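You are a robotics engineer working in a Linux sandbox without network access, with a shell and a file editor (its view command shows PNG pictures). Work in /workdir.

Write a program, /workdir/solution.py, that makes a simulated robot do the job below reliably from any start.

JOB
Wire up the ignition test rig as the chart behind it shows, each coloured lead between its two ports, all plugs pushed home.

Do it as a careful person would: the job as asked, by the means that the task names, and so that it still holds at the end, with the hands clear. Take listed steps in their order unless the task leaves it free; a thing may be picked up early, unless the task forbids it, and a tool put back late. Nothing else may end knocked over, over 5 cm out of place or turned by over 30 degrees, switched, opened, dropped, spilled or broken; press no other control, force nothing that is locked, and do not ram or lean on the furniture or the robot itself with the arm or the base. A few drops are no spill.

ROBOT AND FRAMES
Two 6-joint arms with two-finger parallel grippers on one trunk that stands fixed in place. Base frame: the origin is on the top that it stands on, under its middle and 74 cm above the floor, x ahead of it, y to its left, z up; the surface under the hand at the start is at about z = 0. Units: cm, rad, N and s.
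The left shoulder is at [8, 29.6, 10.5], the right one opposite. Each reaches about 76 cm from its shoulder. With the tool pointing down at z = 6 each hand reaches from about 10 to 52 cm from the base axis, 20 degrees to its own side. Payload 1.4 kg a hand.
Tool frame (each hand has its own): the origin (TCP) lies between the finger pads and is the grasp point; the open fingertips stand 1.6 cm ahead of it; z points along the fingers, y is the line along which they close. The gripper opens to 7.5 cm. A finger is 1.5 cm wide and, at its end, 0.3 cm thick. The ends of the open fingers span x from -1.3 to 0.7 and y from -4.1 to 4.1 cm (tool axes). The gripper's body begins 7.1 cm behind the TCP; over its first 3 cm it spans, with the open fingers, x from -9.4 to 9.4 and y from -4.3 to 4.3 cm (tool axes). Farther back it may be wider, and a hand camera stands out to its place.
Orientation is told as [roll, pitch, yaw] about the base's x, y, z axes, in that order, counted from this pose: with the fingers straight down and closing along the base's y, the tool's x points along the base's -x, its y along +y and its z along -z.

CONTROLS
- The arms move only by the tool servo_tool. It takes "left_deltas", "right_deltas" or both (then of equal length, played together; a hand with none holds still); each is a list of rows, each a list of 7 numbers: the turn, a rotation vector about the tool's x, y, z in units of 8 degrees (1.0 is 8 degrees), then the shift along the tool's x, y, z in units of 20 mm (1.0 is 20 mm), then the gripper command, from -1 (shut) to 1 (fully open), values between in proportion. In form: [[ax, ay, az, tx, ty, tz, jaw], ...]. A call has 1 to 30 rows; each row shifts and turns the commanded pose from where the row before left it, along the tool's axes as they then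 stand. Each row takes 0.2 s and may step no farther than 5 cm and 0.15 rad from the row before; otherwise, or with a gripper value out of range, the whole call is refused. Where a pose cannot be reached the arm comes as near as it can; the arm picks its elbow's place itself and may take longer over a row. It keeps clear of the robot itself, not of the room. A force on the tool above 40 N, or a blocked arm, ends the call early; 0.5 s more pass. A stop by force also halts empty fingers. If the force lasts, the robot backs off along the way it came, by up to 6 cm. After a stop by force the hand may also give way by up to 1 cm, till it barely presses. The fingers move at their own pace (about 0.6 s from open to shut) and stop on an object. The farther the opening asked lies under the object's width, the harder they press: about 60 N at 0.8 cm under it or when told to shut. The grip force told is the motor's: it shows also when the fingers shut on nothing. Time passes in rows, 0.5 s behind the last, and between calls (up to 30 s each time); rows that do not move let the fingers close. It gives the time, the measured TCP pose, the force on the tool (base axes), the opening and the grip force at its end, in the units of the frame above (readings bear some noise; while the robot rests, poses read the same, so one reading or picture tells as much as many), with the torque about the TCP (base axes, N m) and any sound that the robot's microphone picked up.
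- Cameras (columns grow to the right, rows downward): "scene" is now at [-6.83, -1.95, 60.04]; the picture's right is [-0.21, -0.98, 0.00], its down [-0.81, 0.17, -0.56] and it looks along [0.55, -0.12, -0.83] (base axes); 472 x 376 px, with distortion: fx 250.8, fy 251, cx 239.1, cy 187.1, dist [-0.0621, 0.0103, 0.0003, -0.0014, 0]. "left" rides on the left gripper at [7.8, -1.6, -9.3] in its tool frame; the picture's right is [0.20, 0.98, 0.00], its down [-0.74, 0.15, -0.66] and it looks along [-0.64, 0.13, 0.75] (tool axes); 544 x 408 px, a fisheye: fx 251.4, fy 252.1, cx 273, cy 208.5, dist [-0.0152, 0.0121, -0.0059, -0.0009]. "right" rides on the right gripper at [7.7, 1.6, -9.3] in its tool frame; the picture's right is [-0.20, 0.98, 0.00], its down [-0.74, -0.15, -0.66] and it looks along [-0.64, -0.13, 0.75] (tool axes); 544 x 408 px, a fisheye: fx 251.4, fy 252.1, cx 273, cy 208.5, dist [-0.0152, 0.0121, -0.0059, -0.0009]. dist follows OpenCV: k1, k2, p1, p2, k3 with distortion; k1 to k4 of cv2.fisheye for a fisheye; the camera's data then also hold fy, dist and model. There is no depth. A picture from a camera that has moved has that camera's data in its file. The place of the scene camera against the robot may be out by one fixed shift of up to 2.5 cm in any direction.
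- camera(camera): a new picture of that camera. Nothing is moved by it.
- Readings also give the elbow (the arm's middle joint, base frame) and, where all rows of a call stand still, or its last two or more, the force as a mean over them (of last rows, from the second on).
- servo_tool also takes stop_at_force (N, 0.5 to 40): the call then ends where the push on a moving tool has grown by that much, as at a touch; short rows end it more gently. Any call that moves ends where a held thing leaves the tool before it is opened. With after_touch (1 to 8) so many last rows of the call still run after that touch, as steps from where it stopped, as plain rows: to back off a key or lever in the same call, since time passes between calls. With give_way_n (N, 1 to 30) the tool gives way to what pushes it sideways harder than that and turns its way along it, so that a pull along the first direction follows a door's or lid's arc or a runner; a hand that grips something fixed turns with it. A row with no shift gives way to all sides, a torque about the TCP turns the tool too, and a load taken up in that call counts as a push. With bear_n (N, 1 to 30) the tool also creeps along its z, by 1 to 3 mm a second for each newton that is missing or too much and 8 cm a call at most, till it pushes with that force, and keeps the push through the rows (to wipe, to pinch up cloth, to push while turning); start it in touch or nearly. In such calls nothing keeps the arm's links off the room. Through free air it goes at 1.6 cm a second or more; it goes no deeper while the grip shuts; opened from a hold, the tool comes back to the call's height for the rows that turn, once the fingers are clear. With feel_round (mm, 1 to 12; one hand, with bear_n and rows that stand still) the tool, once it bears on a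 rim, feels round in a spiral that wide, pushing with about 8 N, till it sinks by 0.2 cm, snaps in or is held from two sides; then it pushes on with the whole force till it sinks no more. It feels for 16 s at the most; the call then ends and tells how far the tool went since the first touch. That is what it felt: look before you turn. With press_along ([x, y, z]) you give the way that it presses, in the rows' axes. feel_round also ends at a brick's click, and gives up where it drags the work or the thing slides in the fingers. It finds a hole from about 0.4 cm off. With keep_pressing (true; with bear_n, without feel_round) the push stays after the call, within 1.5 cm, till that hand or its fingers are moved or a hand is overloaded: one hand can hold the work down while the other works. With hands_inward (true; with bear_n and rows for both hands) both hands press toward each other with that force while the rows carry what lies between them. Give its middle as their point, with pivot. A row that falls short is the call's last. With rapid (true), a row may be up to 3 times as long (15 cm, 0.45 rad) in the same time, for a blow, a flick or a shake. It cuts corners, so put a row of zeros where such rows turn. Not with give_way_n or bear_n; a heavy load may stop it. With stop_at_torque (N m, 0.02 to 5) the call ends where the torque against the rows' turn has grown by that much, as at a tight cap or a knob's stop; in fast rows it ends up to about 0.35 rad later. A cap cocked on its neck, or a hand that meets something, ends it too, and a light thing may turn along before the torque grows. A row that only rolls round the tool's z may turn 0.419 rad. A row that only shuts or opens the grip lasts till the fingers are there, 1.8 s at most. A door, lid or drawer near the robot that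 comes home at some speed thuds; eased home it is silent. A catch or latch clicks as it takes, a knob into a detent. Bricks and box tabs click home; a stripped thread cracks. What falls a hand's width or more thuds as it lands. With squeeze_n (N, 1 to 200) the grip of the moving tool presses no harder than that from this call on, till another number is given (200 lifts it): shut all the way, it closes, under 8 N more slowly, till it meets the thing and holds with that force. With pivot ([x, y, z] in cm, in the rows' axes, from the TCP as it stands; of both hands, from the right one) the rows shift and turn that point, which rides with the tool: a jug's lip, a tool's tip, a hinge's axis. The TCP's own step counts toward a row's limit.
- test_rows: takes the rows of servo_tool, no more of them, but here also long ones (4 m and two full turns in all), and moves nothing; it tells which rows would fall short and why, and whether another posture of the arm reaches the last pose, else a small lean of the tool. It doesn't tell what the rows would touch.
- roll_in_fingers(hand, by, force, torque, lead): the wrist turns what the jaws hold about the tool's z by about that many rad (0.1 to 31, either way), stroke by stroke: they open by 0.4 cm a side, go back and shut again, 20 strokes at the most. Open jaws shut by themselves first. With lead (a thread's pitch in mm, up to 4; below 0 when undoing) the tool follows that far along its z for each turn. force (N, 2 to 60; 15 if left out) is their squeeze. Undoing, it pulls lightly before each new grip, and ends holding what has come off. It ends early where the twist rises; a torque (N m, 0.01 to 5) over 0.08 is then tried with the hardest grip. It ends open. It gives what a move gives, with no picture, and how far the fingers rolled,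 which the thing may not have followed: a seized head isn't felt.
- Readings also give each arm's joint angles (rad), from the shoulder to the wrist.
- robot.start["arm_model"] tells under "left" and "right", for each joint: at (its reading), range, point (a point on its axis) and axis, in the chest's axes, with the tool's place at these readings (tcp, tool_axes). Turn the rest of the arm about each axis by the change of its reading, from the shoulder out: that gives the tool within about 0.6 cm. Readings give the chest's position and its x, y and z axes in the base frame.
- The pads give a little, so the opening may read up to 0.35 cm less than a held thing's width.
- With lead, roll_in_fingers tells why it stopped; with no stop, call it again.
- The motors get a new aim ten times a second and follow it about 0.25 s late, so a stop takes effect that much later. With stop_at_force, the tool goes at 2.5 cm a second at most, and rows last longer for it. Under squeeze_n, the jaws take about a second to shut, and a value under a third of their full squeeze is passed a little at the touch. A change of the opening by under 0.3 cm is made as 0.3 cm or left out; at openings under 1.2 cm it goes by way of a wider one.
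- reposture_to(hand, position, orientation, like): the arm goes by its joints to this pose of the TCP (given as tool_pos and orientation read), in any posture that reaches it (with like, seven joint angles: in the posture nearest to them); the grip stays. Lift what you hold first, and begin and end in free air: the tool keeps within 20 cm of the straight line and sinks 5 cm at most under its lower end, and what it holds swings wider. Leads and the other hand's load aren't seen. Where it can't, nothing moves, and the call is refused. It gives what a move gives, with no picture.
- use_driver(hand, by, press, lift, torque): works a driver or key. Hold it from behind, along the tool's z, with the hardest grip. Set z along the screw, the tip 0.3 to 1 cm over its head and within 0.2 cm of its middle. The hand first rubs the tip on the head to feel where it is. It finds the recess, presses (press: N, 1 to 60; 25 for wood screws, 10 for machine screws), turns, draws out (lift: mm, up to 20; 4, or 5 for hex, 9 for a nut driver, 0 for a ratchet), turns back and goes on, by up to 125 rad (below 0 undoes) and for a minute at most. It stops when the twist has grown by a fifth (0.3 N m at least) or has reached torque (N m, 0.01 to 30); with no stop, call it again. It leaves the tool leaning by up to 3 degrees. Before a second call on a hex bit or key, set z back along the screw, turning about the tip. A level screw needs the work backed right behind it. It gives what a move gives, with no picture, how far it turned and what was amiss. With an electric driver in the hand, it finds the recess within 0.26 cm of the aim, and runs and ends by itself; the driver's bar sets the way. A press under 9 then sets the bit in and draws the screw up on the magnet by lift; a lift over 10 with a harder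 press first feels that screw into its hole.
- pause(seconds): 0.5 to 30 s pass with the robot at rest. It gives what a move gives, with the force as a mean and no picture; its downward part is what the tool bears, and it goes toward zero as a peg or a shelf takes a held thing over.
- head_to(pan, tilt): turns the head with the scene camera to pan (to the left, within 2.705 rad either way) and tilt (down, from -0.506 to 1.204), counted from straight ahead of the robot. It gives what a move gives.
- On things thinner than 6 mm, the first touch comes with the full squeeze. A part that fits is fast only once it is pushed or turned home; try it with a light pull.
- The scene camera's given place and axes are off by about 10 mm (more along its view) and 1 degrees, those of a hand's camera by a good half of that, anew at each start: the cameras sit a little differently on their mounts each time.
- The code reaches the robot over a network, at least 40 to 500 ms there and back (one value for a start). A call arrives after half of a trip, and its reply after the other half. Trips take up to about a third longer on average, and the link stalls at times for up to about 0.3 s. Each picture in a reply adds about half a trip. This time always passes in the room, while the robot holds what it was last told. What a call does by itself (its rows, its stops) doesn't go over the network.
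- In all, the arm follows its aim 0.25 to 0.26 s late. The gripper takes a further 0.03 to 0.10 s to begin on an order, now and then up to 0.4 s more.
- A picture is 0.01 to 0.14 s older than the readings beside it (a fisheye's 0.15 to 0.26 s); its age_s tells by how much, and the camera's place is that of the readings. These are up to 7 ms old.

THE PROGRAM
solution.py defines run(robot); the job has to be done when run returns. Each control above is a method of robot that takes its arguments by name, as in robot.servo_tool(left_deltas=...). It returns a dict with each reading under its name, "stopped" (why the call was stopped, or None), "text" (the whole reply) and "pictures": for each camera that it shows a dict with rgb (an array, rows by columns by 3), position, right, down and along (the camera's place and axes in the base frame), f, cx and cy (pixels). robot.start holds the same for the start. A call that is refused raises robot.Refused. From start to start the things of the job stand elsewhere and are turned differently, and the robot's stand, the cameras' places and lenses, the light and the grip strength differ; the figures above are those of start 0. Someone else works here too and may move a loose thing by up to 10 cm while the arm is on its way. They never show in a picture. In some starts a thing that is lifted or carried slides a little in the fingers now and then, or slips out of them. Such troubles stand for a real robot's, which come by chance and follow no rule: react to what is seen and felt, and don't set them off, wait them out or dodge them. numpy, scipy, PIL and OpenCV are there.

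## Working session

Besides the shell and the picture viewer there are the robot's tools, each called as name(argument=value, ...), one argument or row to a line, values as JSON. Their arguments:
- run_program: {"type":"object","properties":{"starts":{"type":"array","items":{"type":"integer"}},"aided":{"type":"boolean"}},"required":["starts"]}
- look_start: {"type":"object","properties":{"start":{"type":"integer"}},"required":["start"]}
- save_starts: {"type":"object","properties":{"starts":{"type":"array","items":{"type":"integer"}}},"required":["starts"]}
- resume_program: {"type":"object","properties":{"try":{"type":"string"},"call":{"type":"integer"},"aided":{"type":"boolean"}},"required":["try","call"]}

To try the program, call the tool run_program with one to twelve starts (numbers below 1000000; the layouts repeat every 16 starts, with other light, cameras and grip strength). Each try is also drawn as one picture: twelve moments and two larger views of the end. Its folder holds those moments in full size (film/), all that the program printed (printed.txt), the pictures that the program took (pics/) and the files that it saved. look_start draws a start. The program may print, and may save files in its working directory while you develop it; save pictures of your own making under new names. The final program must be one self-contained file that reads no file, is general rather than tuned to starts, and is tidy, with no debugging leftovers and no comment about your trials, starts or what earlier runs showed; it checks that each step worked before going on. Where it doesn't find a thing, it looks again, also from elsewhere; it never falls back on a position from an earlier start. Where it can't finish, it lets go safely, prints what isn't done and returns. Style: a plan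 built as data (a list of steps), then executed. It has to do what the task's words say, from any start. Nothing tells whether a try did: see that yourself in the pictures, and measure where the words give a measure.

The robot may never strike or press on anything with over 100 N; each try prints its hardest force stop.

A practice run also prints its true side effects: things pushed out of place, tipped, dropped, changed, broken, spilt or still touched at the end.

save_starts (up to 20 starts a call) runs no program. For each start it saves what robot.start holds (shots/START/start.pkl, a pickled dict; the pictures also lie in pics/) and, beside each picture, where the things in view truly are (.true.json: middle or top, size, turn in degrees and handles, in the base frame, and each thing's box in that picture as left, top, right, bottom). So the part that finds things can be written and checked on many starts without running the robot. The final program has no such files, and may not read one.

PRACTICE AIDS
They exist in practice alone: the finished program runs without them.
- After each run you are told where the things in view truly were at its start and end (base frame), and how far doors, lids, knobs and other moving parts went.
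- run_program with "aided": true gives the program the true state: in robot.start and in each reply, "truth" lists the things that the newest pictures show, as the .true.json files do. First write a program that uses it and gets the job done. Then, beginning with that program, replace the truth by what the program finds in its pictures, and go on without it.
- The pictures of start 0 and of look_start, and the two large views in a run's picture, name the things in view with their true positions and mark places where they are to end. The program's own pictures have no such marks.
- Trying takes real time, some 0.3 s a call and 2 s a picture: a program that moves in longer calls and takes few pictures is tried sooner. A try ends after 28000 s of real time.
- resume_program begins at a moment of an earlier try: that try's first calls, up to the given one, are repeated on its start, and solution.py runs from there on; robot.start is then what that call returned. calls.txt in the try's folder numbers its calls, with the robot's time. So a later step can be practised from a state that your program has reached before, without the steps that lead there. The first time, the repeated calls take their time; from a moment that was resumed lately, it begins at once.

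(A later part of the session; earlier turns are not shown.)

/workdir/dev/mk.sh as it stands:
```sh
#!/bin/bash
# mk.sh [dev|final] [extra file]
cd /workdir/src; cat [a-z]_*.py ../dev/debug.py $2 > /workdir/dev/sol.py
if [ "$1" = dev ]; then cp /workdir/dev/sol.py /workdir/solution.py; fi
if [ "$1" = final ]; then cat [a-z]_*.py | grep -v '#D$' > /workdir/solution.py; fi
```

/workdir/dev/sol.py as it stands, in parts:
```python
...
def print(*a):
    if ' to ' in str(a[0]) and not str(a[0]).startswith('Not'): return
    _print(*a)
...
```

```bash
cd /workdir/dev; ./mk.sh final; cd ..; python -m pyflakes solution.py 2>&1 | head; python -c "import solution"; awk 'length>104{print FILENAME": "FNR": "length}' solution.py; grep -n "note\|#D\|LAST\|open(" solution.py; python - <<'E'
import ast,re
s=open('/workdir/solution.py').read(); t=ast.parse(s)
names=[n.name for n in ast.walk(t) if isinstance(n,(ast.FunctionDef,ast.ClassDef))]+[x.id for n in ast.walk(t) if isinstance(n,ast.Assign) for tg in n.targets for x in ast.walk(tg) if isinstance(x,ast.Name) and x.id.isupper()]
print('used once:',[n for n in names if len(re.findall(r'\b'+n+r'\b',s))<2])
E
diff /tmp/final_026.py solution.py | grep '^>' | cut -c3-; md5sum solution.py
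```

```text
python3.13: No module named pyflakes
solution.py: 905: 105
536:        if (sure or likeness > 0.75 and np.ptp(tails) > 0.2) and in_the_open(view, plug):
541:def in_the_open(view, plug):
used once: ['run']
        if (sure or likeness > 0.75 and np.ptp(tails) > 0.2) and in_the_open(view, plug):
def carries(view, hand, colour):
    """Whether a lead of a colour hangs across the fingers that hold a plug, and hides some of them."""
    along = np.arange(-1.2, 1.1, 0.1)
    fingers = np.vstack([grid([0, 0.2, 0.4], 0.75, along), grid([0.45, 0.6], -0.7, along)])
    return covered(view, colour, place(hand, fingers)).mean() > 0.02


def pinches(view, plug, colour):
    """Whether a lead of a colour runs past the front of a plug in a port. The white one cannot be
    told from the labels there."""
    span = np.arange(-1.3, 1.4, 0.1)
    front = place(plug, grid(span, BODY[1] + 0.2, span))
    return colour != "white" and covered(view, colour, front).mean() > 0.02


# How a plug looks: the least share of its colour that counts, the least likeness, and parts, each
# of points in its frame and of what it adds to the likeness if they have that colour.
Pattern = namedtuple("Pattern", "share likeness parts")
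FROM_ABOVE = Pattern(0.1, 0.5, [
    (grid([-0.48, 0.48], [-1.18, -0.6, 0, 0.6, 1.18], 0.55), 1),  # the top
    (grid([-0.12, 0.12], [-1.4, -1.7], 0.15), -0.5)])  # the black sleeve
FROM_BEHIND = Pattern(0.3, 1.1, [
    (grid([-0.4, 0.4], [-1, -0.3, 0.4, 1.1], BODY[2]), 0.3),  # the top, which may shine
    (np.insert([(0.47, 0.15), (0.42, 0.42), (0, 0.48), (-0.42, 0.42), (-0.45, 0), (-0.42, -0.42),
                (-0.1, -0.48)], 1, -BODY[1], axis=1), 1),  # the rear face
    (np.array([(0.18, -1.3, 0.15), (0, -1.3, 0.2), (-0.2, -1.3, 0.1), (-0.22, -1.3, -0.1),
               (0, -2.1, 0.33), (-0.33, -2.1, 0)]), -1),  # the black sleeve
    (grid([-0.06, 0], -2.4, [0, 0.1]), 0.5)])  # the start of the lead


def match_plug(view, colour, pattern, guess, play):
    """The rough pose of a plug within play of guess (across, along, up, pitch and roll), or None."""
    layer = cv2.GaussianBlur(view.layer(colour), (0, 0), 0.7)
    inside = place(guess, grid([-0.4, 0, 0.4], [-1.2, -0.6, 0, 0.6], [-0.5, 0, 0.5]))
    level = max(np.quantile(sample(layer, view.pixels(inside)), 0.85), 0.1)
    mask = np.clip(4 * (layer / level - (0.3 if colour == "white" else pattern.share)), 0, 1)
        changes = poses(np.c_[values, np.zeros(len(values))])
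        return guess @ pose(-BODY[1] * AHEAD) @ changes @ pose(BODY[1] * AHEAD)
        cameras = inverse(moved(values)) @ view.pose
        points, normals, weights = outline(BODY, BODY_ROUNDING, cameras[:, :3, 3], 4)
        total = -np.sum(weights * looked_up(view, mask, cameras, points + 0.17 * normals), 1)
        for part, gain in pattern.parts:
            total += gain * looked_up(view, mask, cameras, part).mean(1)
        return total - 0.01 * np.sum(np.square(values / play), 1)
    best, likeness = climb(score, np.zeros(5), play, 9, 320)
    return moved(best[None])[0] if likeness > pattern.likeness else None
def fit_held(view, colour, plug, across, along):
    """A held plug's pose laid on the edges in a picture. One finger hides its left side."""
    return refine_plug(view, plug, [across, along, 0.2 + along / 4, 0.05, 0.005, 0.002],
def find_held(view, colour, guess):
    """The pose of the plug between the fingers, or None."""
    for play in ([0.01, 0.03, 0.2, 0.08, 0.002], [0.1, 0.5, 0.4, 0.25, 0.002]):
        plug = match_plug(view, colour, FROM_BEHIND, guess, play)
        if plug is not None:
            return fit_held(view, colour, plug, 0.03, 0.12)
    return None


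def check_depth(view, colour, plug):
    """A held plug's pose, put right if its size in the picture shows it much nearer or farther."""
    free = fit_held(view, colour, fit_held(view, colour, plug, 0.1, 1.5), 0.1, 1.5)
    return free if apart(free, plug) > 0.8 else plug


def at_port(port, gap, roll=0):
    """The pose of a plug in line with a port, with a gap between its body and the module."""
    return pose(port_point(port) - (BODY[1] + gap) * AHEAD, np.radians(roll) * AHEAD)


def find_plugged(view, colour, port):
    """The pose of the plug in a port, however far it is in and however it is rolled, or None."""
    for roll in (0, 45):
        guess = at_port(port, 0.3, roll)
        plug = match_plug(view, colour, FROM_ABOVE, guess, [0.002, 0.4, 0.03, 0.02, 0.4])
        if plug is not None:
            return refine_plug(view, plug, [0.05, 0.3, 0.03, 0.02, 0.1, 0.02],
                               (view.layer(colour), *plug_outline(view, plug)))
    return None
    TILTS = (34, 56)  # at a port, between which the gripper is clear of the module and the bench
    PROBES = (0, 0, -0.4, 0.4)  # the heights at which the pin is tried, against the port
                    home = self.enter(colour, port)
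                    self.press(home, (11, 14, 17, 20, 23, 26, 29))
                    if not self.hand.snapped and pinches(self.hand.look(), home, NEIGHBOUR[colour]):
                        self.pull_out("another lead is pinched")
        plug = find_plugged(view, colour, port)
        back from under any lead that hangs over its pin. The fingers lean less for a plug that
        keeps resting on its pin, with its rear end up."""
        propped = len(self.used_spots) > 1 and tilt_of(self.held) > self.TILTS[1]
        for angles in (each for each in self.GRIPS if each[0] < 40 or not propped):
        if carries(view, hand, NEIGHBOUR[colour]):
            self.held = inverse(hand) @ check_depth(view, colour, plug)
    def well_tilted(self):
        return self.TILTS[0] < tilt_of(self.held) < self.TILTS[1]

        return self.well_tilted() and -1.1 < along < 0.25 and height < 0.15
        It is looked at beside the port, where the ring is not behind it. Every other time it comes
        from close above, which gets it over a lead that hangs before the port."""
        aside = (1.8, 0.6, 2.5) if len(self.used_spots) % 2 else (1.8, -1, 0.6)
            if not self.well_tilted():
                if self.hand.travel(shifted(way[0], aside), *way):
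            tilt = tilt_of(self.held)
        for up in self.PROBES:
                return shifted(home, (0, -gap, up)) @ inverse(self.held)
            self.learn_from_touch()

    def learn_from_touch(self):
        """A pin that met the module early is farther along the camera's sight than it seemed."""
        hand = self.hand.where()
        plug = hand @ self.held
        sight = plug[:3, 3] - self.hand.view.pose[:3, 3]
        early = max(gap_of(plug) - PIN_LENGTH + 0.1, 0)
        self.held = inverse(hand) @ shifted(plug, early * sight / sight[1])
982febe2622e1f85ddc3aa3a48ea39fb  solution.py
```

```bash
cd /workdir; md5sum solution.py /tmp/final_026.py; cp solution.py /tmp/final_033.py; rm -rf /tmp/src_033; cp -r src /tmp/src_033; wc -l solution.py; ls runs | tail -5; python -c "import solution; print('ok')"
```

```text
982febe2622e1f85ddc3aa3a48ea39fb  solution.py
c0627eca16a3880aa2e8e5c3fd3acfcc  /tmp/final_026.py
1448 solution.py
032_start57
032_start59
032_start60
032_start68
032_start71
ok
```

```bash
cd /workdir; sed -n 1,420p solution.py
```

```text
"""Wire up the ignition test rig with the right arm.

Lengths are in cm, angles in rad unless a name says degrees. A pose is a 4 x 4 matrix. Things are
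placed in the rig frame: its origin is on the bench under the STOP port, x runs to the right along
the fronts of the modules, y into them and z up. A plug's frame has its origin in the middle of the
body and y along the pin.
"""
from collections import namedtuple
from contextlib import suppress

import cv2
import numpy as np
from scipy import ndimage, optimize
from scipy.spatial.transform import Rotation

# The chart: each lead with its two ports. STOP stays empty.
CHART = {
    "red": ("KEY BATT", "BATTERY PLUS"),
    "yellow": ("KEY OUT", "UNIT FEED"),
    "green": ("UNIT COIL", "COIL UNIT"),
    "white": ("COIL SPARK", "TESTER PLUG"),
}
PAIRS = [("white", "green"), ("red", "yellow")]  # an inner lead, and the one that runs around it
NEIGHBOUR = dict(PAIRS + [pair[::-1] for pair in PAIRS])

# The build of the rig, of a plug and of the fingers.
PORTS = {"KEY OUT": -31.0, "KEY BATT": -27.0, "BATTERY PLUS": -16.0, "UNIT FEED": -3.8,
         "UNIT STOP": 0.0, "UNIT COIL": 3.8, "TESTER PLUG": 14.5, "COIL SPARK": 25.5,
         "COIL UNIT": 29.5}
PORT_HEIGHT = 4.22
LABEL_HEIGHT = 1.7
Module = namedtuple("Module", "colour middle width top highest")
MODULES = [Module("grey", -29.0, 8.2, 7.0, 11.0), Module("black", -16.0, 11.0, 9.2, 10.2),
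           Module("blue", 0.0, 11.8, 7.0, 8.2), Module("yellow", 14.5, 7.4, 7.0, 10.5),
           Module("red", 27.5, 8.2, 7.0, 11.0)]
MODULE_DEPTH = 7.0
PLATE = 0.6  # the thickness of the plate under the modules
PLATE_EDGE = -1.0
BODY = np.array([0.6, 1.3, 0.6])  # half sizes
BODY_ROUNDING = 0.15
PIN_LENGTH = 1.4
SLEEVE_RADIUS = 0.37
FINGERTIP = np.array([0.5, 0, 1.6])  # the corner nearest to the camera, in the tool frame
FINGER_OUTLINES = np.array([  # wide open, as the hand's camera sees them
    [[-2.83, 3.75, -1.58], [-0.65, 3.71, 1.49], [0.5, 3.75, 1.6], [0.73, 3.93, 1.36],
     [0.84, 4.37, -1.45], [1.15, 5.51, -4.75]],
    [[-2.73, -3.74, -1.15], [-0.55, -3.74, 1.58], [0.5, -3.75, 1.6], [0.75, -3.86, 1.37],
     [1.16, -3.97, -1.78], [1.72, -4.75, -5.38]]])
WIDE, NARROW, SHUT = 7.5, 2.5, 0.0  # openings

RIGHT, AHEAD, UP = np.eye(3)


class Trouble(Exception):
    """A step did not work."""


# ---------------------------------------------------------------- geometry

def pose(position=(0, 0, 0), turn=(0, 0, 0)):
    """The pose at a position, turned by a rotation vector."""
    result = np.eye(4)
    result[:3, :3] = cv2.Rodrigues(np.array(turn, float))[0]
    result[:3, 3] = position
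    return result


def inverse(frame):
    return np.linalg.inv(frame)


def place(frame, points):
    return np.asarray(points, float) @ frame[:3, :3].T + frame[:3, 3]


def turn_of(matrix):
    return Rotation.from_matrix(matrix[:3, :3]).as_rotvec()


def nudged(frame, change):
    """A pose shifted and turned about its own origin, along the axes that it is given in."""
    result = pose(frame[:3, 3] + change[:3], change[3:6])
    result[:3, :3] = result[:3, :3] @ frame[:3, :3]
    return result


def shifted(frame, shift):
    return pose(shift) @ frame


def difference(frame, other):
    """The change that nudges the other pose onto the first."""
    return np.r_[frame[:3, 3] - other[:3, 3], turn_of(frame[:3, :3] @ other[:3, :3].T)]


def apart(frame, other):
    return np.linalg.norm(frame[:3, 3] - other[:3, 3])


def stance(x, y, z, tilt, yaw=0, roll=0):
    """A pose of the hand with its camera behind it. From straight down the fingers are tilted
    forward, rolled about y and turned to the left, by degrees."""
    turn = Rotation.from_euler("xyz", [tilt, roll, yaw], degrees=True).as_matrix()
    return pose((x, y, z), turn_of(turn @ -np.array([AHEAD, RIGHT, UP]).T))


def unit(vectors):
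    return vectors / (np.linalg.norm(vectors, axis=-1, keepdims=True) + 1e-12)


def grid(*axes):
    """All combinations of the values of the axes, one to a row."""
    return np.stack(np.meshgrid(*map(np.atleast_1d, axes), indexing="ij"), -1).reshape(-1, len(axes))


def climb(score, start, spread, rounds=12, count=300):
    """The values near start that score best, by the cross-entropy method, and their score."""
    random = np.random.default_rng(0)
    mean, covariance = np.array(start, float), np.diag(np.square(spread))
    for _ in range(rounds):
        trials = random.multivariate_normal(mean, covariance, count)
        best = trials[np.argsort(-score(trials))[:count // 8]]
        mean, covariance = best.mean(0), 0.75 * np.cov(best.T) + 0.25 * covariance
    return mean, float(score(mean[None])[0])


class Kinematics:
    """The right arm as its readings tell it, in the base frame."""

    JOINTS = [0, 1, 3, 4, 5, 6]
    STIFFNESS = np.array([200, 200, 200, 15.5, 13.5, 16])  # N m / rad
    MOST_GIVE = 0.32  # a joint that gives way by much more counts as blocked
    LEAST_BEND = 0.55  # of the elbow, which has to follow small moves near full stretch

    def __init__(self, start):
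        model, chest = start["arm_model"]["right"], np.array(start["chest position"])
        self.at, self.range, points, axes = (
            np.array(model[key], float)[self.JOINTS] for key in ("at", "range", "point", "axis"))
        self.range[2, 0] = self.LEAST_BEND
        self.points, self.axes = points + chest, unit(axes)
        self.tool = pose(model["tcp"] + chest, turn_of(np.array(model["tool_axes"]).T))

    def forward(self, angles):
        """The tool's pose and its Jacobian."""
        frame, points, axes = np.eye(4), [], []
        for point, axis, angle in zip(self.points, self.axes, angles - self.at):
            points.append(place(frame, point))
            axes.append(frame[:3, :3] @ axis)
            step = pose(turn=axis * angle)
            step[:3, 3] = point - step[:3, :3] @ point
            frame = frame @ step
        tool = frame @ self.tool
        return tool, np.hstack([np.cross(axes, tool[:3, 3] - points), axes]).T

    def solve(self, goal):
        """The joint angles for a pose, and how far they are from the nearest end of a range."""
        angles, weight = self.at.copy(), np.repeat([1.0, 20.0], 3)
        for _ in range(40):
            tool, jacobian = self.forward(angles)
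            error, jacobian = weight * difference(goal, tool), weight[:, None] * jacobian
            if np.linalg.norm(error) < 0.01:
                return angles, min(np.min(angles - self.range[:, 0]),
                                   np.min(self.range[:, 1] - angles))
            step = np.linalg.solve(jacobian.T @ jacobian + 0.5 * np.eye(6), jacobian.T @ error)
            angles += step * min(1, 0.5 / np.abs(step).max())
        return angles, -1.0

    def pushing(self, goal, force):
        """The pose to command so that the soft joints, given way, press with a force at goal."""
        angles = self.solve(goal)[0]
        tool, jacobian = self.forward(angles)
        give = jacobian[:3].T @ force / 100 / self.STIFFNESS
        give /= max(1, np.abs(give).max() / self.MOST_GIVE)
        return nudged(goal, difference(self.forward(angles + give)[0], tool))


# ---------------------------------------------------------------- pictures

class View:
    """A picture with its lens. told is the camera's pose as read, in the base frame, and pose
    the best estimate of it in the rig frame."""

    def __init__(self, picture):
        self.fisheye = picture["model"] == "fisheye"
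        self.focal = np.array([picture["f"], picture["fy"]])
        self.centre = np.array([picture["cx"], picture["cy"]])
        self.dist = np.array(picture["dist"])
        axes = np.array([picture["right"], picture["down"], picture["along"]]).T
        self.told = pose(picture["position"], turn_of(axes))
        self.pose = self.told
        rgb = picture["rgb"].astype(np.float32)
        plain = rgb[(np.ptp(rgb, axis=2) < 0.3 * rgb.max(2)) & (rgb.min(2) > 50)]
        self.rgb = rgb / (np.median(plain, axis=0) if len(plain) else np.float32(128))
        self.layers = {}

    def lens(self, local):
        """The pixels of points in the camera's frame."""
        k, across = self.dist, np.hypot(local[..., 0], local[..., 1]) + 1e-9
        if self.fisheye:
            angle = np.arctan2(across, local[..., 2])
            square = np.minimum(angle, 1.3) ** 2
            radius = angle * (1 + square * (k[0] + square * (k[1] + square * (k[2] + square * k[3]))))
        else:
            radius = across / np.maximum(local[..., 2], across / 2)
            radius = radius * (1 + radius ** 2 * (k[0] + radius ** 2 * k[1]))
        return local[..., :2] * (radius / across)[..., None] * self.focal + self.centre

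    def pixels(self, points, camera=None):
        camera = self.pose if camera is None else camera
        return self.lens((points - camera[:3, 3]) @ camera[:3, :3])

    def shows(self, points, margin=0):
        """Whether points lie within the picture."""
        pixels, size = self.pixels(points), np.array(self.rgb.shape[1::-1])
        inside = np.all((pixels > margin) & (pixels < size - 1 - margin), -1)
        reach = size[0] / 2 - 6 - margin if self.fisheye else np.inf
        return inside & (np.linalg.norm(pixels - size / 2, axis=-1) < reach)

    def layer(self, colour):
        """How strongly each pixel has a colour, in units of the picture's usual brightness."""
        if colour not in self.layers:
            red, green, blue = np.moveaxis(self.rgb, 2, 0)
            self.layers[colour] = {
                "red": lambda: red - np.maximum(green, blue) - 0.5 * np.abs(green - blue),
                "yellow": lambda: np.minimum(red, green) - blue - 0.5 * np.abs(red - green),
                "green": lambda: green - np.maximum(red, blue),
                "blue": lambda: blue - 0.7 * red - 0.3 * green,
                "white": lambda: self.rgb.min(2),
                "bright": lambda: self.rgb.max(2),
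            }[colour]()
        return self.layers[colour]


def sample(image, pixels, outside=0.0):
    """An image's values at pixels that need not be whole."""
    return ndimage.map_coordinates(image, [pixels[..., 1], pixels[..., 0]], order=1, cval=outside)


def peak(values):
    """The index of the highest value along the last axis, refined by a parabola."""
    index = np.clip(values.argmax(-1), 1, values.shape[-1] - 2)[..., None]
    low, mid, high = (np.take_along_axis(values, index + i, -1)[..., 0] for i in (-1, 0, 1))
    return index[..., 0] + np.clip((high - low) / np.maximum(4 * mid - 2 * (low + high), 1e-9), -1, 1)


def outline(half, rounding, eyes, count):
    """Where a rounded box ends as seen from each of some eyes, in the box's frame: count points
    on each edge, their outward normals and weights, which are zero for edges that don't bound it."""
    corners, along = [], []
    for axis in range(3):
        spans = [[-1.0, 1.0]] * 3
        spans[axis] = (np.arange(count) + 0.5) * 2 / count - 1
        corners.append(grid(*spans))
        along.append(np.tile(np.eye(3)[axis], (4 * count, 1)))
    corners, along = np.vstack(corners), np.vstack(along)
    inner, sides = corners * (half - rounding), np.sign(corners) * (1 - along)
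    sight = unit(eyes[:, None] - inner)
    facing = sight * sides
    bounding = (facing.max(-1) > 0) & (facing.min(-1) < 0)
    normals = np.cross(along, sight)
    weights = bounding * np.linalg.norm(normals, axis=-1) * (along @ half)
    normals = unit(normals) * np.sign(np.sum(normals * sides, -1, keepdims=True))
    return inner + rounding * normals, normals, weights / weights.sum(1, keepdims=True)


def looked_up(view, image, cameras, points):
    """An image's values at points, for many poses of the camera among these points."""
    return sample(image, view.lens((points - cameras[:, None, :3, 3]) @ cameras[:, :3, :3]))


def rig_likeness(view):
    """A function that tells, for many poses of the camera, how well the rig's colours match."""
    bright = view.layer("bright")
    maps = {colour: np.clip(4 * view.layer(colour) / (bright + 0.2) - 0.5, 0, 1)
            for colour in ("red", "yellow", "blue")}
    maps["paper"] = np.clip(4 * view.layer("white") - 5, 0, 1)
    maps = {colour: cv2.GaussianBlur(image, (0, 0), 2) for colour, image in maps.items()}
    bench = grid(np.linspace(-32, 32, 12), [-3.0, -6.0], 0)

    def likeness(cameras):
        total = -2 * looked_up(view, maps["paper"], cameras, bench).mean(1)
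        for module in MODULES[2:]:
            half = np.array([module.width, MODULE_DEPTH, module.top - PLATE]) / 2
            middle = np.array([module.middle, half[1], PLATE + half[2]])
            points, normals, weights = outline(half, 0.2, cameras[:, :3, 3] - middle, 3)
            for offset, gain in ((-2.0, 0.5), (-0.7, 0.5), (0.7, -0.5)):
                probes = middle + points + offset * normals
                values = looked_up(view, maps[module.colour], cameras, probes)
                total += gain * np.sum(weights * values, 1)
        return total
    return likeness


def poses(values):
    """Many poses from rows of a position and a rotation vector."""
    result = np.tile(np.eye(4), (len(values), 1, 1))
    result[:, :3, :3] = Rotation.from_rotvec(values[:, 3:6]).as_matrix()
    result[:, :3, 3] = values[:, :3]
    return result


def spot_rig(view):
    """The rig's rough pose in the base frame from its colours alone, or None."""
    likeness = rig_likeness(view)

    def score(values):
        full = np.zeros((len(values), 6))
        full[:, [0, 1, 5]] = values
        return likeness(inverse(poses(full)) @ view.told)

    trials = grid(np.arange(10, 70, 3.0), np.arange(-50, 50, 3.0), np.radians(np.arange(-135, 45, 9)))
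    starts = trials[np.argsort(-score(trials))[:5]]
    best, value = max((climb(score, start, [2, 2, 0.1], 8, 120) for start in starts),
                      key=lambda found: found[1])
    return pose([*best[:2], 0], [0, 0, best[2]]) if value > 0.9 else None


def match_colours(view):
    """The camera's pose in the rig frame, from the rig's colours and a rough view.pose."""
    likeness, spread = rig_likeness(view), np.array([2.5, 2.5, 1.0, 0.05, 0.05, 0.07])

    def score(values):
        cameras = poses(values)
        cameras[:, :3, :3] = cameras[:, :3, :3] @ view.pose[:3, :3]
        cameras[:, :3, 3] += view.pose[:3, 3]
        return likeness(cameras) - 0.01 * np.sum(np.square(values / spread), 1)

    return nudged(view.pose, climb(score, np.zeros(6), spread, 20, 400)[0])


FACE_STEP = 0.05
Mark = namedtuple("Mark", "point pattern")


def face_patch(view, point, half_width, half_height):
    """The modules' fronts around a point as seen from straight ahead, with rows running up."""
    x, z = (FACE_STEP * np.arange(-half, half + 1) for half in (half_width, half_height))
    points = point + grid(z, x, 0)[:, [1, 2, 0]].reshape(len(z), len(x), 3)
    return sample(view.layer("white"), view.pixels(points)).astype(np.float32)


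def port_point(port):
    return np.array([PORTS[port], 0, PORT_HEIGHT])


def ring_mark(port):
    """A port as a mark: a bright ring around a dark hole."""
    radius = np.hypot(*np.mgrid[-13:14, -13:14]) * FACE_STEP
    front = 0.7 if port.startswith("KEY") else 0.15
    pattern = np.select([radius < 0.24, radius < 0.54], [0.0, 1.0], front).astype(np.float32)
    return Mark(port_point(port), cv2.GaussianBlur(pattern, (0, 0), 2))


def label_marks(view, module):
    """Pieces of the name that is printed low on a module, as marks."""
    count = int(module.width // 2.4)
    points = grid(module.middle + 2.2 * (np.arange(count) - (count - 1) / 2), 0, LABEL_HEIGHT)
    marks = [Mark(point, face_patch(view, point, 24, 15)) for point in points if view.shows(point, 25)]
    strokes = [np.abs(np.diff(mark.pattern)).mean() for mark in marks]
    return [mark for mark, amount in zip(marks, strokes) if amount > 0.3 * max(strokes)]


def find_mark(view, mark, reach):
    """The pixel of a mark within reach of where it is expected, or None."""
    sight = mark.point - view.pose[:3, 3]
    if sight[1] < 0.45 * np.linalg.norm(sight) or sight @ sight > 60 * sight[1]:
        return None
    margin = int(reach / FACE_STEP)
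    half_height, half_width = np.array(mark.pattern.shape) // 2
    patch = face_patch(view, mark.point, half_width + margin, half_height + margin)
    scores = cv2.matchTemplate(patch, mark.pattern, cv2.TM_CCOEFF_NORMED)
    row, column = np.unravel_index(scores.argmax(), scores.shape)
    if not 0.75 < scores[row, column] <= 1 or min(row, column) == 0 or max(row, column) == 2 * margin:
        return None
    shift = np.array([peak(scores[row]) - margin, 0, peak(scores[:, column]) - margin])
    return view.pixels(mark.point + FACE_STEP * shift)


def edge_near(image, pixels, normals, reach):
    """How far along each normal the image falls most steeply, and how steeply. In an image with
    colours any change counts."""
    lines = pixels[:, None] + np.arange(-reach - 1, reach + 1.1, 0.5)[:, None] * normals[:, None]
    profiles = np.array([sample(plane, lines, np.nan) for plane in cv2.split(image)])
    falls = np.nan_to_num(profiles[..., :-4] - profiles[..., 4:])
    falls = falls[0] if len(falls) == 1 else np.linalg.norm(falls, axis=0)
    return 0.5 * peak(falls) - reach, np.maximum(falls.max(1), 0)


def fit_edges(shapes, spread, reaches=(3, 2, 2)):
    """The small change that lays outlines on their edges. Each shape is an image and a function of
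    the change that gives the outline's pixels, pixels just outside of them and weights."""
    change = np.zeros(len(spread))
    for reach in reaches:
        edges = []
        for image, shape in shapes:
            pixels, outside, weights = shape(change)
            normals = unit(outside - pixels)
            offsets, falls = edge_near(image, pixels, normals, reach)
            usual = np.quantile(falls[weights > 0], 0.6) + 1e-6
            trust = np.sqrt(weights / weights.max()) * np.minimum(falls / usual, 1)
            edges.append((pixels + offsets[:, None] * normals, normals * trust[:, None]))

        def errors(values):
            gaps = np.concatenate([np.sum((shape(values)[0] - found) * normals, 1) / 0.6
                                   for (_, shape), (found, normals) in zip(shapes, edges)])
            return np.r_[np.sign(gaps) * np.sqrt(np.log1p(gaps ** 2)), values / spread]

        change = optimize.least_squares(errors, change, x_scale=spread, max_nfev=10).x
    return change


def plug_layer(view, colour):
    """An image that is high on things of a lead's colour, and a mask of them."""
    if colour != "white":
        return view.layer(colour), view.layer(colour) > 0.2 * view.layer("bright") + 0.03
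    white = view.layer("white")
    small = cv2.resize(white, None, fx=1 / 8, fy=1 / 8, interpolation=cv2.INTER_AREA)
    small = ndimage.median_filter(np.where(small < 0.5, 1, small), 9)
    bench = cv2.resize(small, white.shape[::-1]) + 0.05
    least = np.maximum(1.2 * bench, 0.62 * view.layer("bright"))
```

run_program(
  starts=[2000,2001,2002,2003,2004,2005,2006,2007,2008,2009,2010,2011],
)

```text
start 2000: the program ran to its end; ended at 731 s after 473 calls; force stops 0; side effects: none; picture: runs/033_start2000/film.png
truly, at the start (base frame, cm): red lead middle [15.0, -10.8, 0.4]; red plug middle [15.6, -1.2, 0.6], turned -58.0 degrees; red plug middle [24.1, -12.8, 0.7], turned -45.0 degrees; yellow lead middle [16.1, -11.8, 0.4]; yellow plug middle [12.3, 4.7, 0.6], turned -45.0 degrees; yellow plug middle [32.7, -15.4, 0.6], turned -46.0 degrees; green lead middle [35.4, -41.3, 0.2]; green plug middle [32.3, -24.5, 0.6], turned -47.0 degrees; green plug middle [51.9, -45.8, 0.6], turned -47.0 degrees; white lead middle [48.7, -40.1, 0.3]; white plug middle [45.3, -30.7, 0.6], turned -33.0 degrees; white plug middle [58.7, -39.5, 0.6], turned -33.0 degrees
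truly, at the end (base frame, cm): red lead middle [20.7, -5.8, 2.8]; red plug middle [21.5, 3.1, 4.2], turned -46.0 degrees; red plug middle [29.3, -4.7, 4.2], turned -44.0 degrees; yellow lead middle [22.1, -9.4, 2.5]; yellow plug middle [18.7, 5.9, 4.2], turned -45.0 degrees; yellow plug middle [37.9, -13.3, 4.2], turned -45.0 degrees; green lead middle [45.4, -34.6, 1.9]; green plug middle [43.3, -18.7, 4.2], turned -45.0 degrees; green plug middle [61.4, -36.9, 4.2], turned -45.0 degrees; white lead middle [49.8, -35.1, 3.4]; white plug middle [50.8, -26.2, 4.2], turned -45.0 degrees; white plug middle [58.6, -34.0, 4.2], turned -44.0 degrees
All leads are connected.

start 2001: the program ran to its end; ended at 823 s after 480 calls; force stops 0; side effects: none; picture: runs/033_start2001/film.png
truly, at the start (base frame, cm): red lead middle [21.8, -18.5, 0.3]; red plug middle [24.7, -9.0, 0.6], turned -71.0 degrees; red plug middle [30.2, -23.9, 0.6], turned -70.0 degrees; yellow lead middle [15.8, -9.4, 0.3]; yellow plug middle [12.1, 6.6, 0.6], turned -47.0 degrees; yellow plug middle [32.3, -11.5, 0.6], turned -39.0 degrees; green lead middle [45.3, -43.6, 0.2]; green plug middle [38.4, -27.9, 0.6], turned -34.0 degrees; green plug middle [62.5, -44.1, 0.6], turned -34.0 degrees; white lead middle [44.0, -40.9, 0.3]; white plug middle [43.9, -30.9, 0.6], turned -53.0 degrees
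truly, at the end (base frame, cm): red lead middle [20.4, -5.7, 3.4]; red plug middle [21.5, 3.1, 4.2], turned -46.0 degrees; red plug middle [29.2, -4.7, 4.2], turned -45.0 degrees; yellow lead middle [21.8, -10.3, 1.8]; yellow plug middle [18.7, 5.9, 4.2], turned -45.0 degrees; yellow plug middle [37.9, -13.3, 4.2], turned -45.0 degrees; green lead middle [45.6, -34.7, 1.9]; green plug middle [43.3, -18.7, 4.2], turned -45.0 degrees; green plug middle [61.4, -36.9, 4.2], turned -45.0 degrees; white lead middle [49.8, -35.1, 3.4]; white plug middle [50.8, -26.2, 4.2], turned -45.0 degrees; white plug middle [58.6, -34.0, 4.2], turned -44.0 degrees
All leads are connected.

start 2002: the program ran to its end; ended at 750 s after 539 calls; force stops 0; side effects: none; picture: runs/033_start2002/film.png
truly, at the start (base frame, cm): red lead middle [18.3, -11.2, 0.3]; red plug middle [14.6, -1.9, 0.6], turned -32.0 degrees; red plug middle [28.3, -10.3, 0.6], turned -32.0 degrees; yellow lead middle [13.5, -17.6, 0.2]; yellow plug middle [9.7, -0.9, 0.6], turned -45.0 degrees; yellow plug middle [30.1, -21.5, 0.6], turned -45.0 degrees; green lead middle [43.2, -45.1, 0.2]; green plug middle [38.5, -28.6, 0.6], turned -42.0 degrees; white lead middle [44.4, -33.1, 0.8]; white plug middle [42.9, -23.1, 0.6], turned -46.0 degrees; white plug middle [54.0, -34.6, 0.6], turned -46.0 degrees
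truly, at the end (base frame, cm): red lead middle [20.5, -5.7, 3.2]; red plug middle [21.5, 3.1, 4.2], turned -45.0 degrees; red plug middle [29.3, -4.7, 4.2], turned -45.0 degrees; yellow lead middle [21.7, -10.3, 1.8]; yellow plug middle [18.7, 5.9, 4.2], turned -45.0 degrees; yellow plug middle [37.9, -13.3, 4.2], turned -45.0 degrees; green lead middle [45.5, -34.6, 1.8]; green plug middle [43.3, -18.7, 4.2], turned -45.0 degrees; green plug middle [61.4, -36.8, 4.2], turned -45.0 degrees; white lead middle [50.0, -35.3, 4.3]; white plug middle [50.8, -26.2, 4.2], turned -45.0 degrees; white plug middle [58.6, -34.0, 4.2], turned -44.0 degrees
yellow to KEY OUT: the plug has to be taken anew
All leads are connected.

start 2003: the program ran to its end; ended at 820 s after 560 calls; force stops 1, the hardest at 40 N; side effects: none; picture: runs/033_start2003/film.png
truly, at the start (base frame, cm): red lead middle [18.2, -11.8, 0.3]; red plug middle [20.4, -2.0, 0.6], turned -66.0 degrees; red plug middle [26.9, -16.6, 0.6], turned -66.0 degrees; yellow lead middle [16.0, -15.7, 0.2]; yellow plug middle [12.8, 1.1, 0.6], turned -47.0 degrees; yellow plug middle [32.6, -20.1, 0.6], turned -47.0 degrees; green lead middle [41.6, -38.4, 0.2]; green plug middle [37.9, -21.7, 0.6], turned -45.0 degrees; white lead middle [45.1, -40.0, 0.3]; white plug middle [40.8, -31.0, 0.6], turned -28.0 degrees; white plug middle [54.9, -38.5, 0.6], turned -28.0 degrees
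truly, at the end (base frame, cm): red lead middle [20.4, -5.7, 3.2]; red plug middle [21.5, 3.1, 4.2], turned -46.0 degrees; red plug middle [29.3, -4.7, 4.2], turned -45.0 degrees; yellow lead middle [21.7, -10.2, 1.9]; yellow plug middle [18.6, 5.9, 4.2], turned -45.0 degrees; yellow plug middle [37.9, -13.3, 4.3], turned -45.0 degrees; green lead middle [45.4, -34.6, 1.8]; green plug middle [43.3, -18.7, 4.2], turned -45.0 degrees; green plug middle [61.4, -36.8, 4.2], turned -45.0 degrees; white lead middle [49.8, -35.1, 3.3]; white plug middle [50.8, -26.2, 4.2], turned -45.0 degrees; white plug middle [58.6, -34.0, 4.2], turned -45.0 degrees
All leads are connected.

start 2004: the program ran to its end; ended at 1222 s after 816 calls; force stops 9, the hardest at 57 N; side effects: none; picture: runs/033_start2004/film.png
truly, at the start (base frame, cm): red lead middle [24.0, -20.0, 0.3]; red plug middle [23.9, -10.2, 0.6], turned -51.0 degrees; red plug middle [33.9, -22.7, 0.6], turned -51.0 degrees; yellow lead middle [16.4, -20.9, 0.3]; yellow plug middle [19.2, -4.0, 0.6], turned -67.0 degrees; yellow plug middle [30.4, -30.8, 0.6], turned -67.0 degrees; green lead middle [30.3, -42.8, 0.2]; green plug middle [27.1, -26.0, 0.6], turned -47.0 degrees; green plug middle [46.8, -47.3, 0.6], turned -47.0 degrees; white lead middle [43.6, -35.9, 0.3]; white plug middle [43.0, -26.0, 0.6], turned -50.0 degrees; white plug middle [53.3, -38.2, 0.6], turned -50.0 degrees
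truly, at the end (base frame, cm): red lead middle [20.6, -5.8, 5.0]; red plug middle [21.3, 3.0, 4.2], turned -46.0 degrees; red plug middle [29.3, -4.7, 4.2], turned -44.0 degrees; yellow lead middle [21.5, -10.2, 1.9]; yellow plug middle [18.7, 5.9, 4.2], turned -45.0 degrees; yellow plug middle [37.9, -13.3, 4.2], turned -45.0 degrees; green lead middle [45.7, -34.5, 1.8]; green plug middle [43.3, -18.7, 4.2], turned -45.0 degrees; green plug middle [61.4, -36.9, 4.2], turned -45.0 degrees; white lead middle [50.2, -35.0, 2.5]; white plug middle [50.8, -26.2, 4.2], turned -46.0 degrees; white plug middle [58.6, -34.0, 4.2], turned -45.0 degrees
yellow to KEY OUT: the plug has to be taken anew
yellow to KEY OUT: the plug is gone
yellow to KEY OUT: the plug is gone
yellow to KEY OUT: the arm was stopped
yellow to KEY OUT: the arm was stopped
yellow to UNIT FEED: the arm was stopped
yellow to UNIT FEED: the arm was stopped
yellow to UNIT FEED: the arm was stopped
yellow to UNIT FEED: the arm was stopped
yellow to UNIT FEED: the arm was stopped
white to COIL SPARK: the arm was stopped
white to COIL SPARK: the arm was stopped
yellow to UNIT FEED: the plug has slid in the fingers
yellow to UNIT FEED: the plug has to be taken anew
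All leads are connected.

start 2005: the program ran to its end; ended at 776 s after 583 calls; force stops 0; side effects: none; picture: runs/033_start2005/film.png
truly, at the start (base frame, cm): red lead middle [10.3, -9.5, 0.3]; red plug middle [10.2, 0.2, 0.6], turned -55.0 degrees; red plug middle [20.1, -12.1, 0.6], turned -53.0 degrees; yellow lead middle [14.9, -17.7, 0.3]; yellow plug middle [21.2, -2.1, 0.6], turned -79.0 degrees; yellow plug middle [27.3, -30.2, 0.6], turned -84.0 degrees; green lead middle [40.4, -39.1, 0.2]; green plug middle [32.4, -23.3, 0.6], turned -33.0 degrees; green plug middle [56.8, -39.0, 0.6], turned -33.0 degrees; white lead middle [40.1, -33.0, 0.3]; white plug middle [40.4, -23.0, 0.6], turned -55.0 degrees; white plug middle [49.5, -36.2, 0.6], turned -55.0 degrees
truly, at the end (base frame, cm): red lead middle [16.9, -2.1, 3.2]; red plug middle [17.9, 6.7, 4.2], turned -46.0 degrees; red plug middle [25.7, -1.1, 4.2], turned -45.0 degrees; yellow lead middle [18.1, -6.2, 1.7]; yellow plug middle [15.1, 9.5, 4.2], turned -45.0 degrees; yellow plug middle [34.4, -9.8, 4.2], turned -45.0 degrees; green lead middle [42.7, -31.6, 1.8]; green plug middle [39.7, -15.1, 4.2], turned -45.0 degrees; green plug middle [57.9, -33.3, 4.2], turned -45.0 degrees; white lead middle [46.3, -31.6, 3.4]; white plug middle [47.3, -22.7, 4.2], turned -45.0 degrees; white plug middle [55.1, -30.5, 4.2], turned -44.0 degrees
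yellow to UNIT FEED: the plug has slipped
red to KEY BATT: the plug has to be taken anew
All leads are connected.

start 2006: the program ran to its end; ended at 767 s after 482 calls; force stops 0; side effects: none; picture: runs/033_start2006/film.png
truly, at the start (base frame, cm): red lead middle [20.7, -16.6, 0.3]; red plug middle [15.4, -8.1, 0.6], turned -21.0 degrees; red plug middle [30.3, -14.0, 0.6], turned -21.0 degrees; yellow lead middle [18.8, -16.5, 0.2]; yellow plug middle [12.1, -0.8, 0.6], turned -35.0 degrees; yellow plug middle [35.9, -17.4, 0.6], turned -35.0 degrees; green lead middle [41.2, -42.9, 0.2]; green plug middle [37.0, -26.3, 0.6], turned -44.0 degrees; white lead middle [44.7, -41.8, 0.3]; white plug middle [41.1, -32.5, 0.6], turned -32.0 degrees; white plug middle [54.7, -40.9, 0.6], turned -32.0 degrees
truly, at the end (base frame, cm): red lead middle [20.4, -5.7, 3.3]; red plug middle [21.5, 3.1, 4.2], turned -46.0 degrees; red plug middle [29.3, -4.7, 4.2], turned -45.0 degrees; yellow lead middle [21.7, -10.3, 1.8]; yellow plug middle [18.7, 5.9, 4.2], turned -44.0 degrees; yellow plug middle [37.9, -13.3, 4.2], turned -45.0 degrees; green lead middle [45.5, -34.6, 1.8]; green plug middle [43.3, -18.7, 4.2], turned -45.0 degrees; green plug middle [61.4, -36.8, 4.2], turned -45.0 degrees; white lead middle [49.8, -35.1, 3.3]; white plug middle [50.8, -26.2, 4.2], turned -45.0 degrees; white plug middle [58.6, -34.0, 4.2], turned -44.0 degrees
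All leads are connected.

start 2007: the program ran to its end; ended at 780 s after 482 calls; force stops 0; side effects: none; picture: runs/033_start2007/film.png
truly, at the start (base frame, cm): red lead middle [22.9, -18.7, 0.3]; red plug middle [22.4, -8.6, 0.6], turned -49.0 degrees; red plug middle [32.4, -20.9, 0.6], turned -47.0 degrees; yellow lead middle [16.0, -10.1, 0.3]; yellow plug middle [12.1, 6.6, 0.6], turned -45.0 degrees; yellow plug middle [32.8, -13.4, 0.6], turned -45.0 degrees; green lead middle [39.8, -47.5, 0.2]; green plug middle [30.7, -33.1, 0.6], turned -26.0 degrees; white lead middle [42.1, -37.5, 0.3]; white plug middle [42.1, -27.6, 0.6], turned -53.0 degrees; white plug middle [51.7, -40.4, 0.6], turned -53.0 degrees
truly, at the end (base frame, cm): red lead middle [20.4, -5.7, 3.3]; red plug middle [21.5, 3.1, 4.2], turned -46.0 degrees; red plug middle [29.3, -4.7, 4.2], turned -45.0 degrees; yellow lead middle [21.7, -10.3, 1.8]; yellow plug middle [18.7, 5.9, 4.2], turned -45.0 degrees; yellow plug middle [37.9, -13.3, 4.2], turned -45.0 degrees; green lead middle [45.5, -34.6, 1.9]; green plug middle [43.3, -18.7, 4.2], turned -45.0 degrees; green plug middle [61.4, -36.8, 4.2], turned -45.0 degrees; white lead middle [49.8, -35.1, 3.3]; white plug middle [50.8, -26.2, 4.2], turned -45.0 degrees; white plug middle [58.6, -34.0, 4.2], turned -44.0 degrees
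All leads are connected.

start 2008: the program ran to its end; ended at 826 s after 524 calls; force stops 0; side effects: none; picture: runs/033_start2008/film.png
truly, at the start (base frame, cm): red lead middle [21.3, -27.7, 0.3]; red plug middle [16.0, -19.3, 0.6], turned -21.0 degrees; red plug middle [30.9, -25.1, 0.6], turned -21.0 degrees; yellow lead middle [15.3, -10.6, 0.2]; yellow plug middle [11.4, 6.1, 0.6], turned -45.0 degrees; yellow plug middle [32.0, -14.3, 0.6], turned -45.0 degrees; green lead middle [42.8, -40.6, 0.2]; green plug middle [37.2, -24.5, 0.6], turned -39.0 degrees; green plug middle [59.8, -42.7, 0.6], turned -39.0 degrees; white lead middle [42.8, -38.5, 0.3]; white plug middle [38.3, -29.7, 0.6], turned -26.0 degrees; white plug middle [52.6, -36.8, 0.6], turned -26.0 degrees
truly, at the end (base frame, cm): red lead middle [20.4, -5.7, 3.3]; red plug middle [21.5, 3.1, 4.2], turned -46.0 degrees; red plug middle [29.3, -4.7, 4.2], turned -45.0 degrees; yellow lead middle [21.7, -10.3, 1.9]; yellow plug middle [18.7, 5.9, 4.2], turned -45.0 degrees; yellow plug middle [37.9, -13.3, 4.2], turned -45.0 degrees; green lead middle [45.5, -34.6, 1.8]; green plug middle [43.3, -18.7, 4.2], turned -45.0 degrees; green plug middle [61.4, -36.9, 4.2], turned -45.0 degrees; white lead middle [49.8, -35.1, 3.4]; white plug middle [50.8, -26.2, 4.2], turned -45.0 degrees; white plug middle [58.6, -34.0, 4.2], turned -44.0 degrees
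red to BATTERY PLUS: the port is out of reach
All leads are connected.

start 2009: the program ran to its end; ended at 955 s after 626 calls; force stops 0; side effects: none; picture: runs/033_start2009/film.png
truly, at the start (base frame, cm): red lead middle [13.9, -13.1, 0.3]; red plug middle [13.1, -3.2, 0.6], turned -49.0 degrees; red plug middle [23.7, -15.2, 0.6], turned -48.0 degrees; yellow lead middle [14.8, -17.4, 0.2]; yellow plug middle [9.0, -1.3, 0.6], turned -38.0 degrees; yellow plug middle [31.8, -19.2, 0.6], turned -38.0 degrees; green lead middle [38.0, -40.4, 0.2]; green plug middle [26.1, -27.5, 0.6], turned -8.0 degrees; green plug middle [53.6, -34.2, 0.6], turned -12.0 degrees; white lead middle [42.6, -42.0, 0.4]; white plug middle [41.5, -31.4, 0.6], turned -42.0 degrees; white plug middle [52.2, -44.7, 0.6], turned -51.0 degrees
truly, at the end (base frame, cm): red lead middle [20.5, -5.7, 3.3]; red plug middle [21.5, 3.1, 4.2], turned -46.0 degrees; red plug middle [29.3, -4.7, 4.2], turned -44.0 degrees; yellow lead middle [21.8, -10.3, 1.9]; yellow plug middle [18.7, 5.9, 4.2], turned -44.0 degrees; yellow plug middle [37.9, -13.3, 4.2], turned -45.0 degrees; green lead middle [45.3, -34.7, 1.9]; green plug middle [43.3, -18.7, 4.2], turned -44.0 degrees; green plug middle [61.3, -36.9, 4.2], turned -47.0 degrees; white lead middle [54.6, -35.0, 4.1]; white plug middle [50.9, -26.3, 4.2], turned -43.0 degrees; white plug middle [58.6, -34.0, 4.2], turned -45.0 degrees
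yellow to KEY OUT: the plug has slid in the fingers
All leads are connected.

start 2010: the program ran to its end; ended at 728 s after 505 calls; force stops 0; side effects: none; picture: runs/033_start2010/film.png
truly, at the start (base frame, cm): red lead middle [18.2, -23.0, 0.4]; red plug middle [20.0, -13.1, 0.7], turned -63.0 degrees; red plug middle [27.2, -27.6, 0.6], turned -65.0 degrees; yellow lead middle [17.7, -14.1, 0.2]; yellow plug middle [16.1, 2.9, 0.6], turned -53.0 degrees; yellow plug middle [33.7, -20.1, 0.6], turned -52.0 degrees; green lead middle [43.3, -38.9, 0.2]; green plug middle [38.2, -22.6, 0.6], turned -40.0 degrees; green plug middle [60.3, -41.4, 0.6], turned -40.0 degrees; white lead middle [42.2, -36.3, 0.3]; white plug middle [39.6, -26.7, 0.6], turned -38.0 degrees; white plug middle [52.1, -36.6, 0.6], turned -38.0 degrees
truly, at the end (base frame, cm): red lead middle [20.4, -5.7, 3.4]; red plug middle [21.5, 3.1, 4.2], turned -46.0 degrees; red plug middle [29.3, -4.7, 4.2], turned -45.0 degrees; yellow lead middle [21.7, -10.3, 1.8]; yellow plug middle [18.7, 5.9, 4.2], turned -45.0 degrees; yellow plug middle [37.9, -13.3, 4.2], turned -45.0 degrees; green lead middle [45.5, -34.7, 1.8]; green plug middle [43.3, -18.7, 4.2], turned -45.0 degrees; green plug middle [61.4, -36.9, 4.2], turned -45.0 degrees; white lead middle [49.8, -35.1, 3.3]; white plug middle [50.8, -26.2, 4.2], turned -45.0 degrees; white plug middle [58.6, -34.0, 4.2], turned -44.0 degrees
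All leads are connected.

start 2011: the program ran to its end; ended at 879 s after 488 calls; force stops 0; side effects: none; picture: runs/033_start2011/film.png
truly, at the start (base frame, cm): red lead middle [21.1, -14.5, 0.3]; red plug middle [17.5, -5.2, 0.6], turned -32.0 degrees; red plug middle [31.1, -13.7, 0.6], turned -32.0 degrees; yellow lead middle [17.9, -15.1, 0.2]; yellow plug middle [13.4, 1.4, 0.6], turned -43.0 degrees; yellow plug middle [34.6, -18.4, 0.6], turned -43.0 degrees; green lead middle [45.1, -45.5, 0.2]; green plug middle [38.3, -29.8, 0.6], turned -35.0 degrees; white lead middle [47.7, -40.2, 0.3]; white plug middle [44.3, -30.9, 0.6], turned -34.0 degrees; white plug middle [57.6, -39.7, 0.6], turned -34.0 degrees
truly, at the end (base frame, cm): red lead middle [20.4, -5.7, 3.3]; red plug middle [21.5, 3.1, 4.2], turned -46.0 degrees; red plug middle [29.3, -4.7, 4.2], turned -45.0 degrees; yellow lead middle [21.7, -10.3, 1.8]; yellow plug middle [18.7, 5.9, 4.2], turned -45.0 degrees; yellow plug middle [37.9, -13.3, 4.2], turned -45.0 degrees; green lead middle [45.5, -34.6, 1.9]; green plug middle [43.3, -18.7, 4.3], turned -45.0 degrees; green plug middle [61.4, -36.9, 4.2], turned -45.0 degrees; white lead middle [49.8, -35.1, 3.3]; white plug middle [50.8, -26.2, 4.2], turned -45.0 degrees; white plug middle [58.6, -34.0, 4.2], turned -44.0 degrees
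All leads are connected.
```

```bash
cd /workdir; ls runs/033_start2004 runs/033_start2004/film; cat runs/033_start2004/printed.txt; head -5 runs/033_start2004/calls.txt; grep -n -i "stop" runs/033_start2004/calls.txt | head -40; ls runs/033_start2004/pics | wc -l
```

```text
runs/033_start2004:
calls.txt
film
film.png
pics
printed.txt
solution.py

runs/033_start2004/film:
00_0s.png
01_34s.png
02_82s.png
03_126s.png
04_202s.png
05_280s.png
06_434s.png
07_595s.png
08_734s.png
09_861s.png
10_1065s.png
11_1222s.png
yellow to KEY OUT: the plug has to be taken anew
yellow to KEY OUT: the plug is gone
yellow to KEY OUT: the plug is gone
yellow to KEY OUT: the arm was stopped
yellow to KEY OUT: the arm was stopped
yellow to UNIT FEED: the arm was stopped
yellow to UNIT FEED: the arm was stopped
yellow to UNIT FEED: the arm was stopped
yellow to UNIT FEED: the arm was stopped
yellow to UNIT FEED: the arm was stopped
white to COIL SPARK: the arm was stopped
white to COIL SPARK: the arm was stopped
yellow to UNIT FEED: the plug has slid in the fingers
yellow to UNIT FEED: the plug has to be taken anew
All leads are connected.
1 1.3 s test_rows
2 4.1 s servo_tool
3 4.3 s camera
4 5.1 s test_rows
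5 7.3 s servo_tool
350
```

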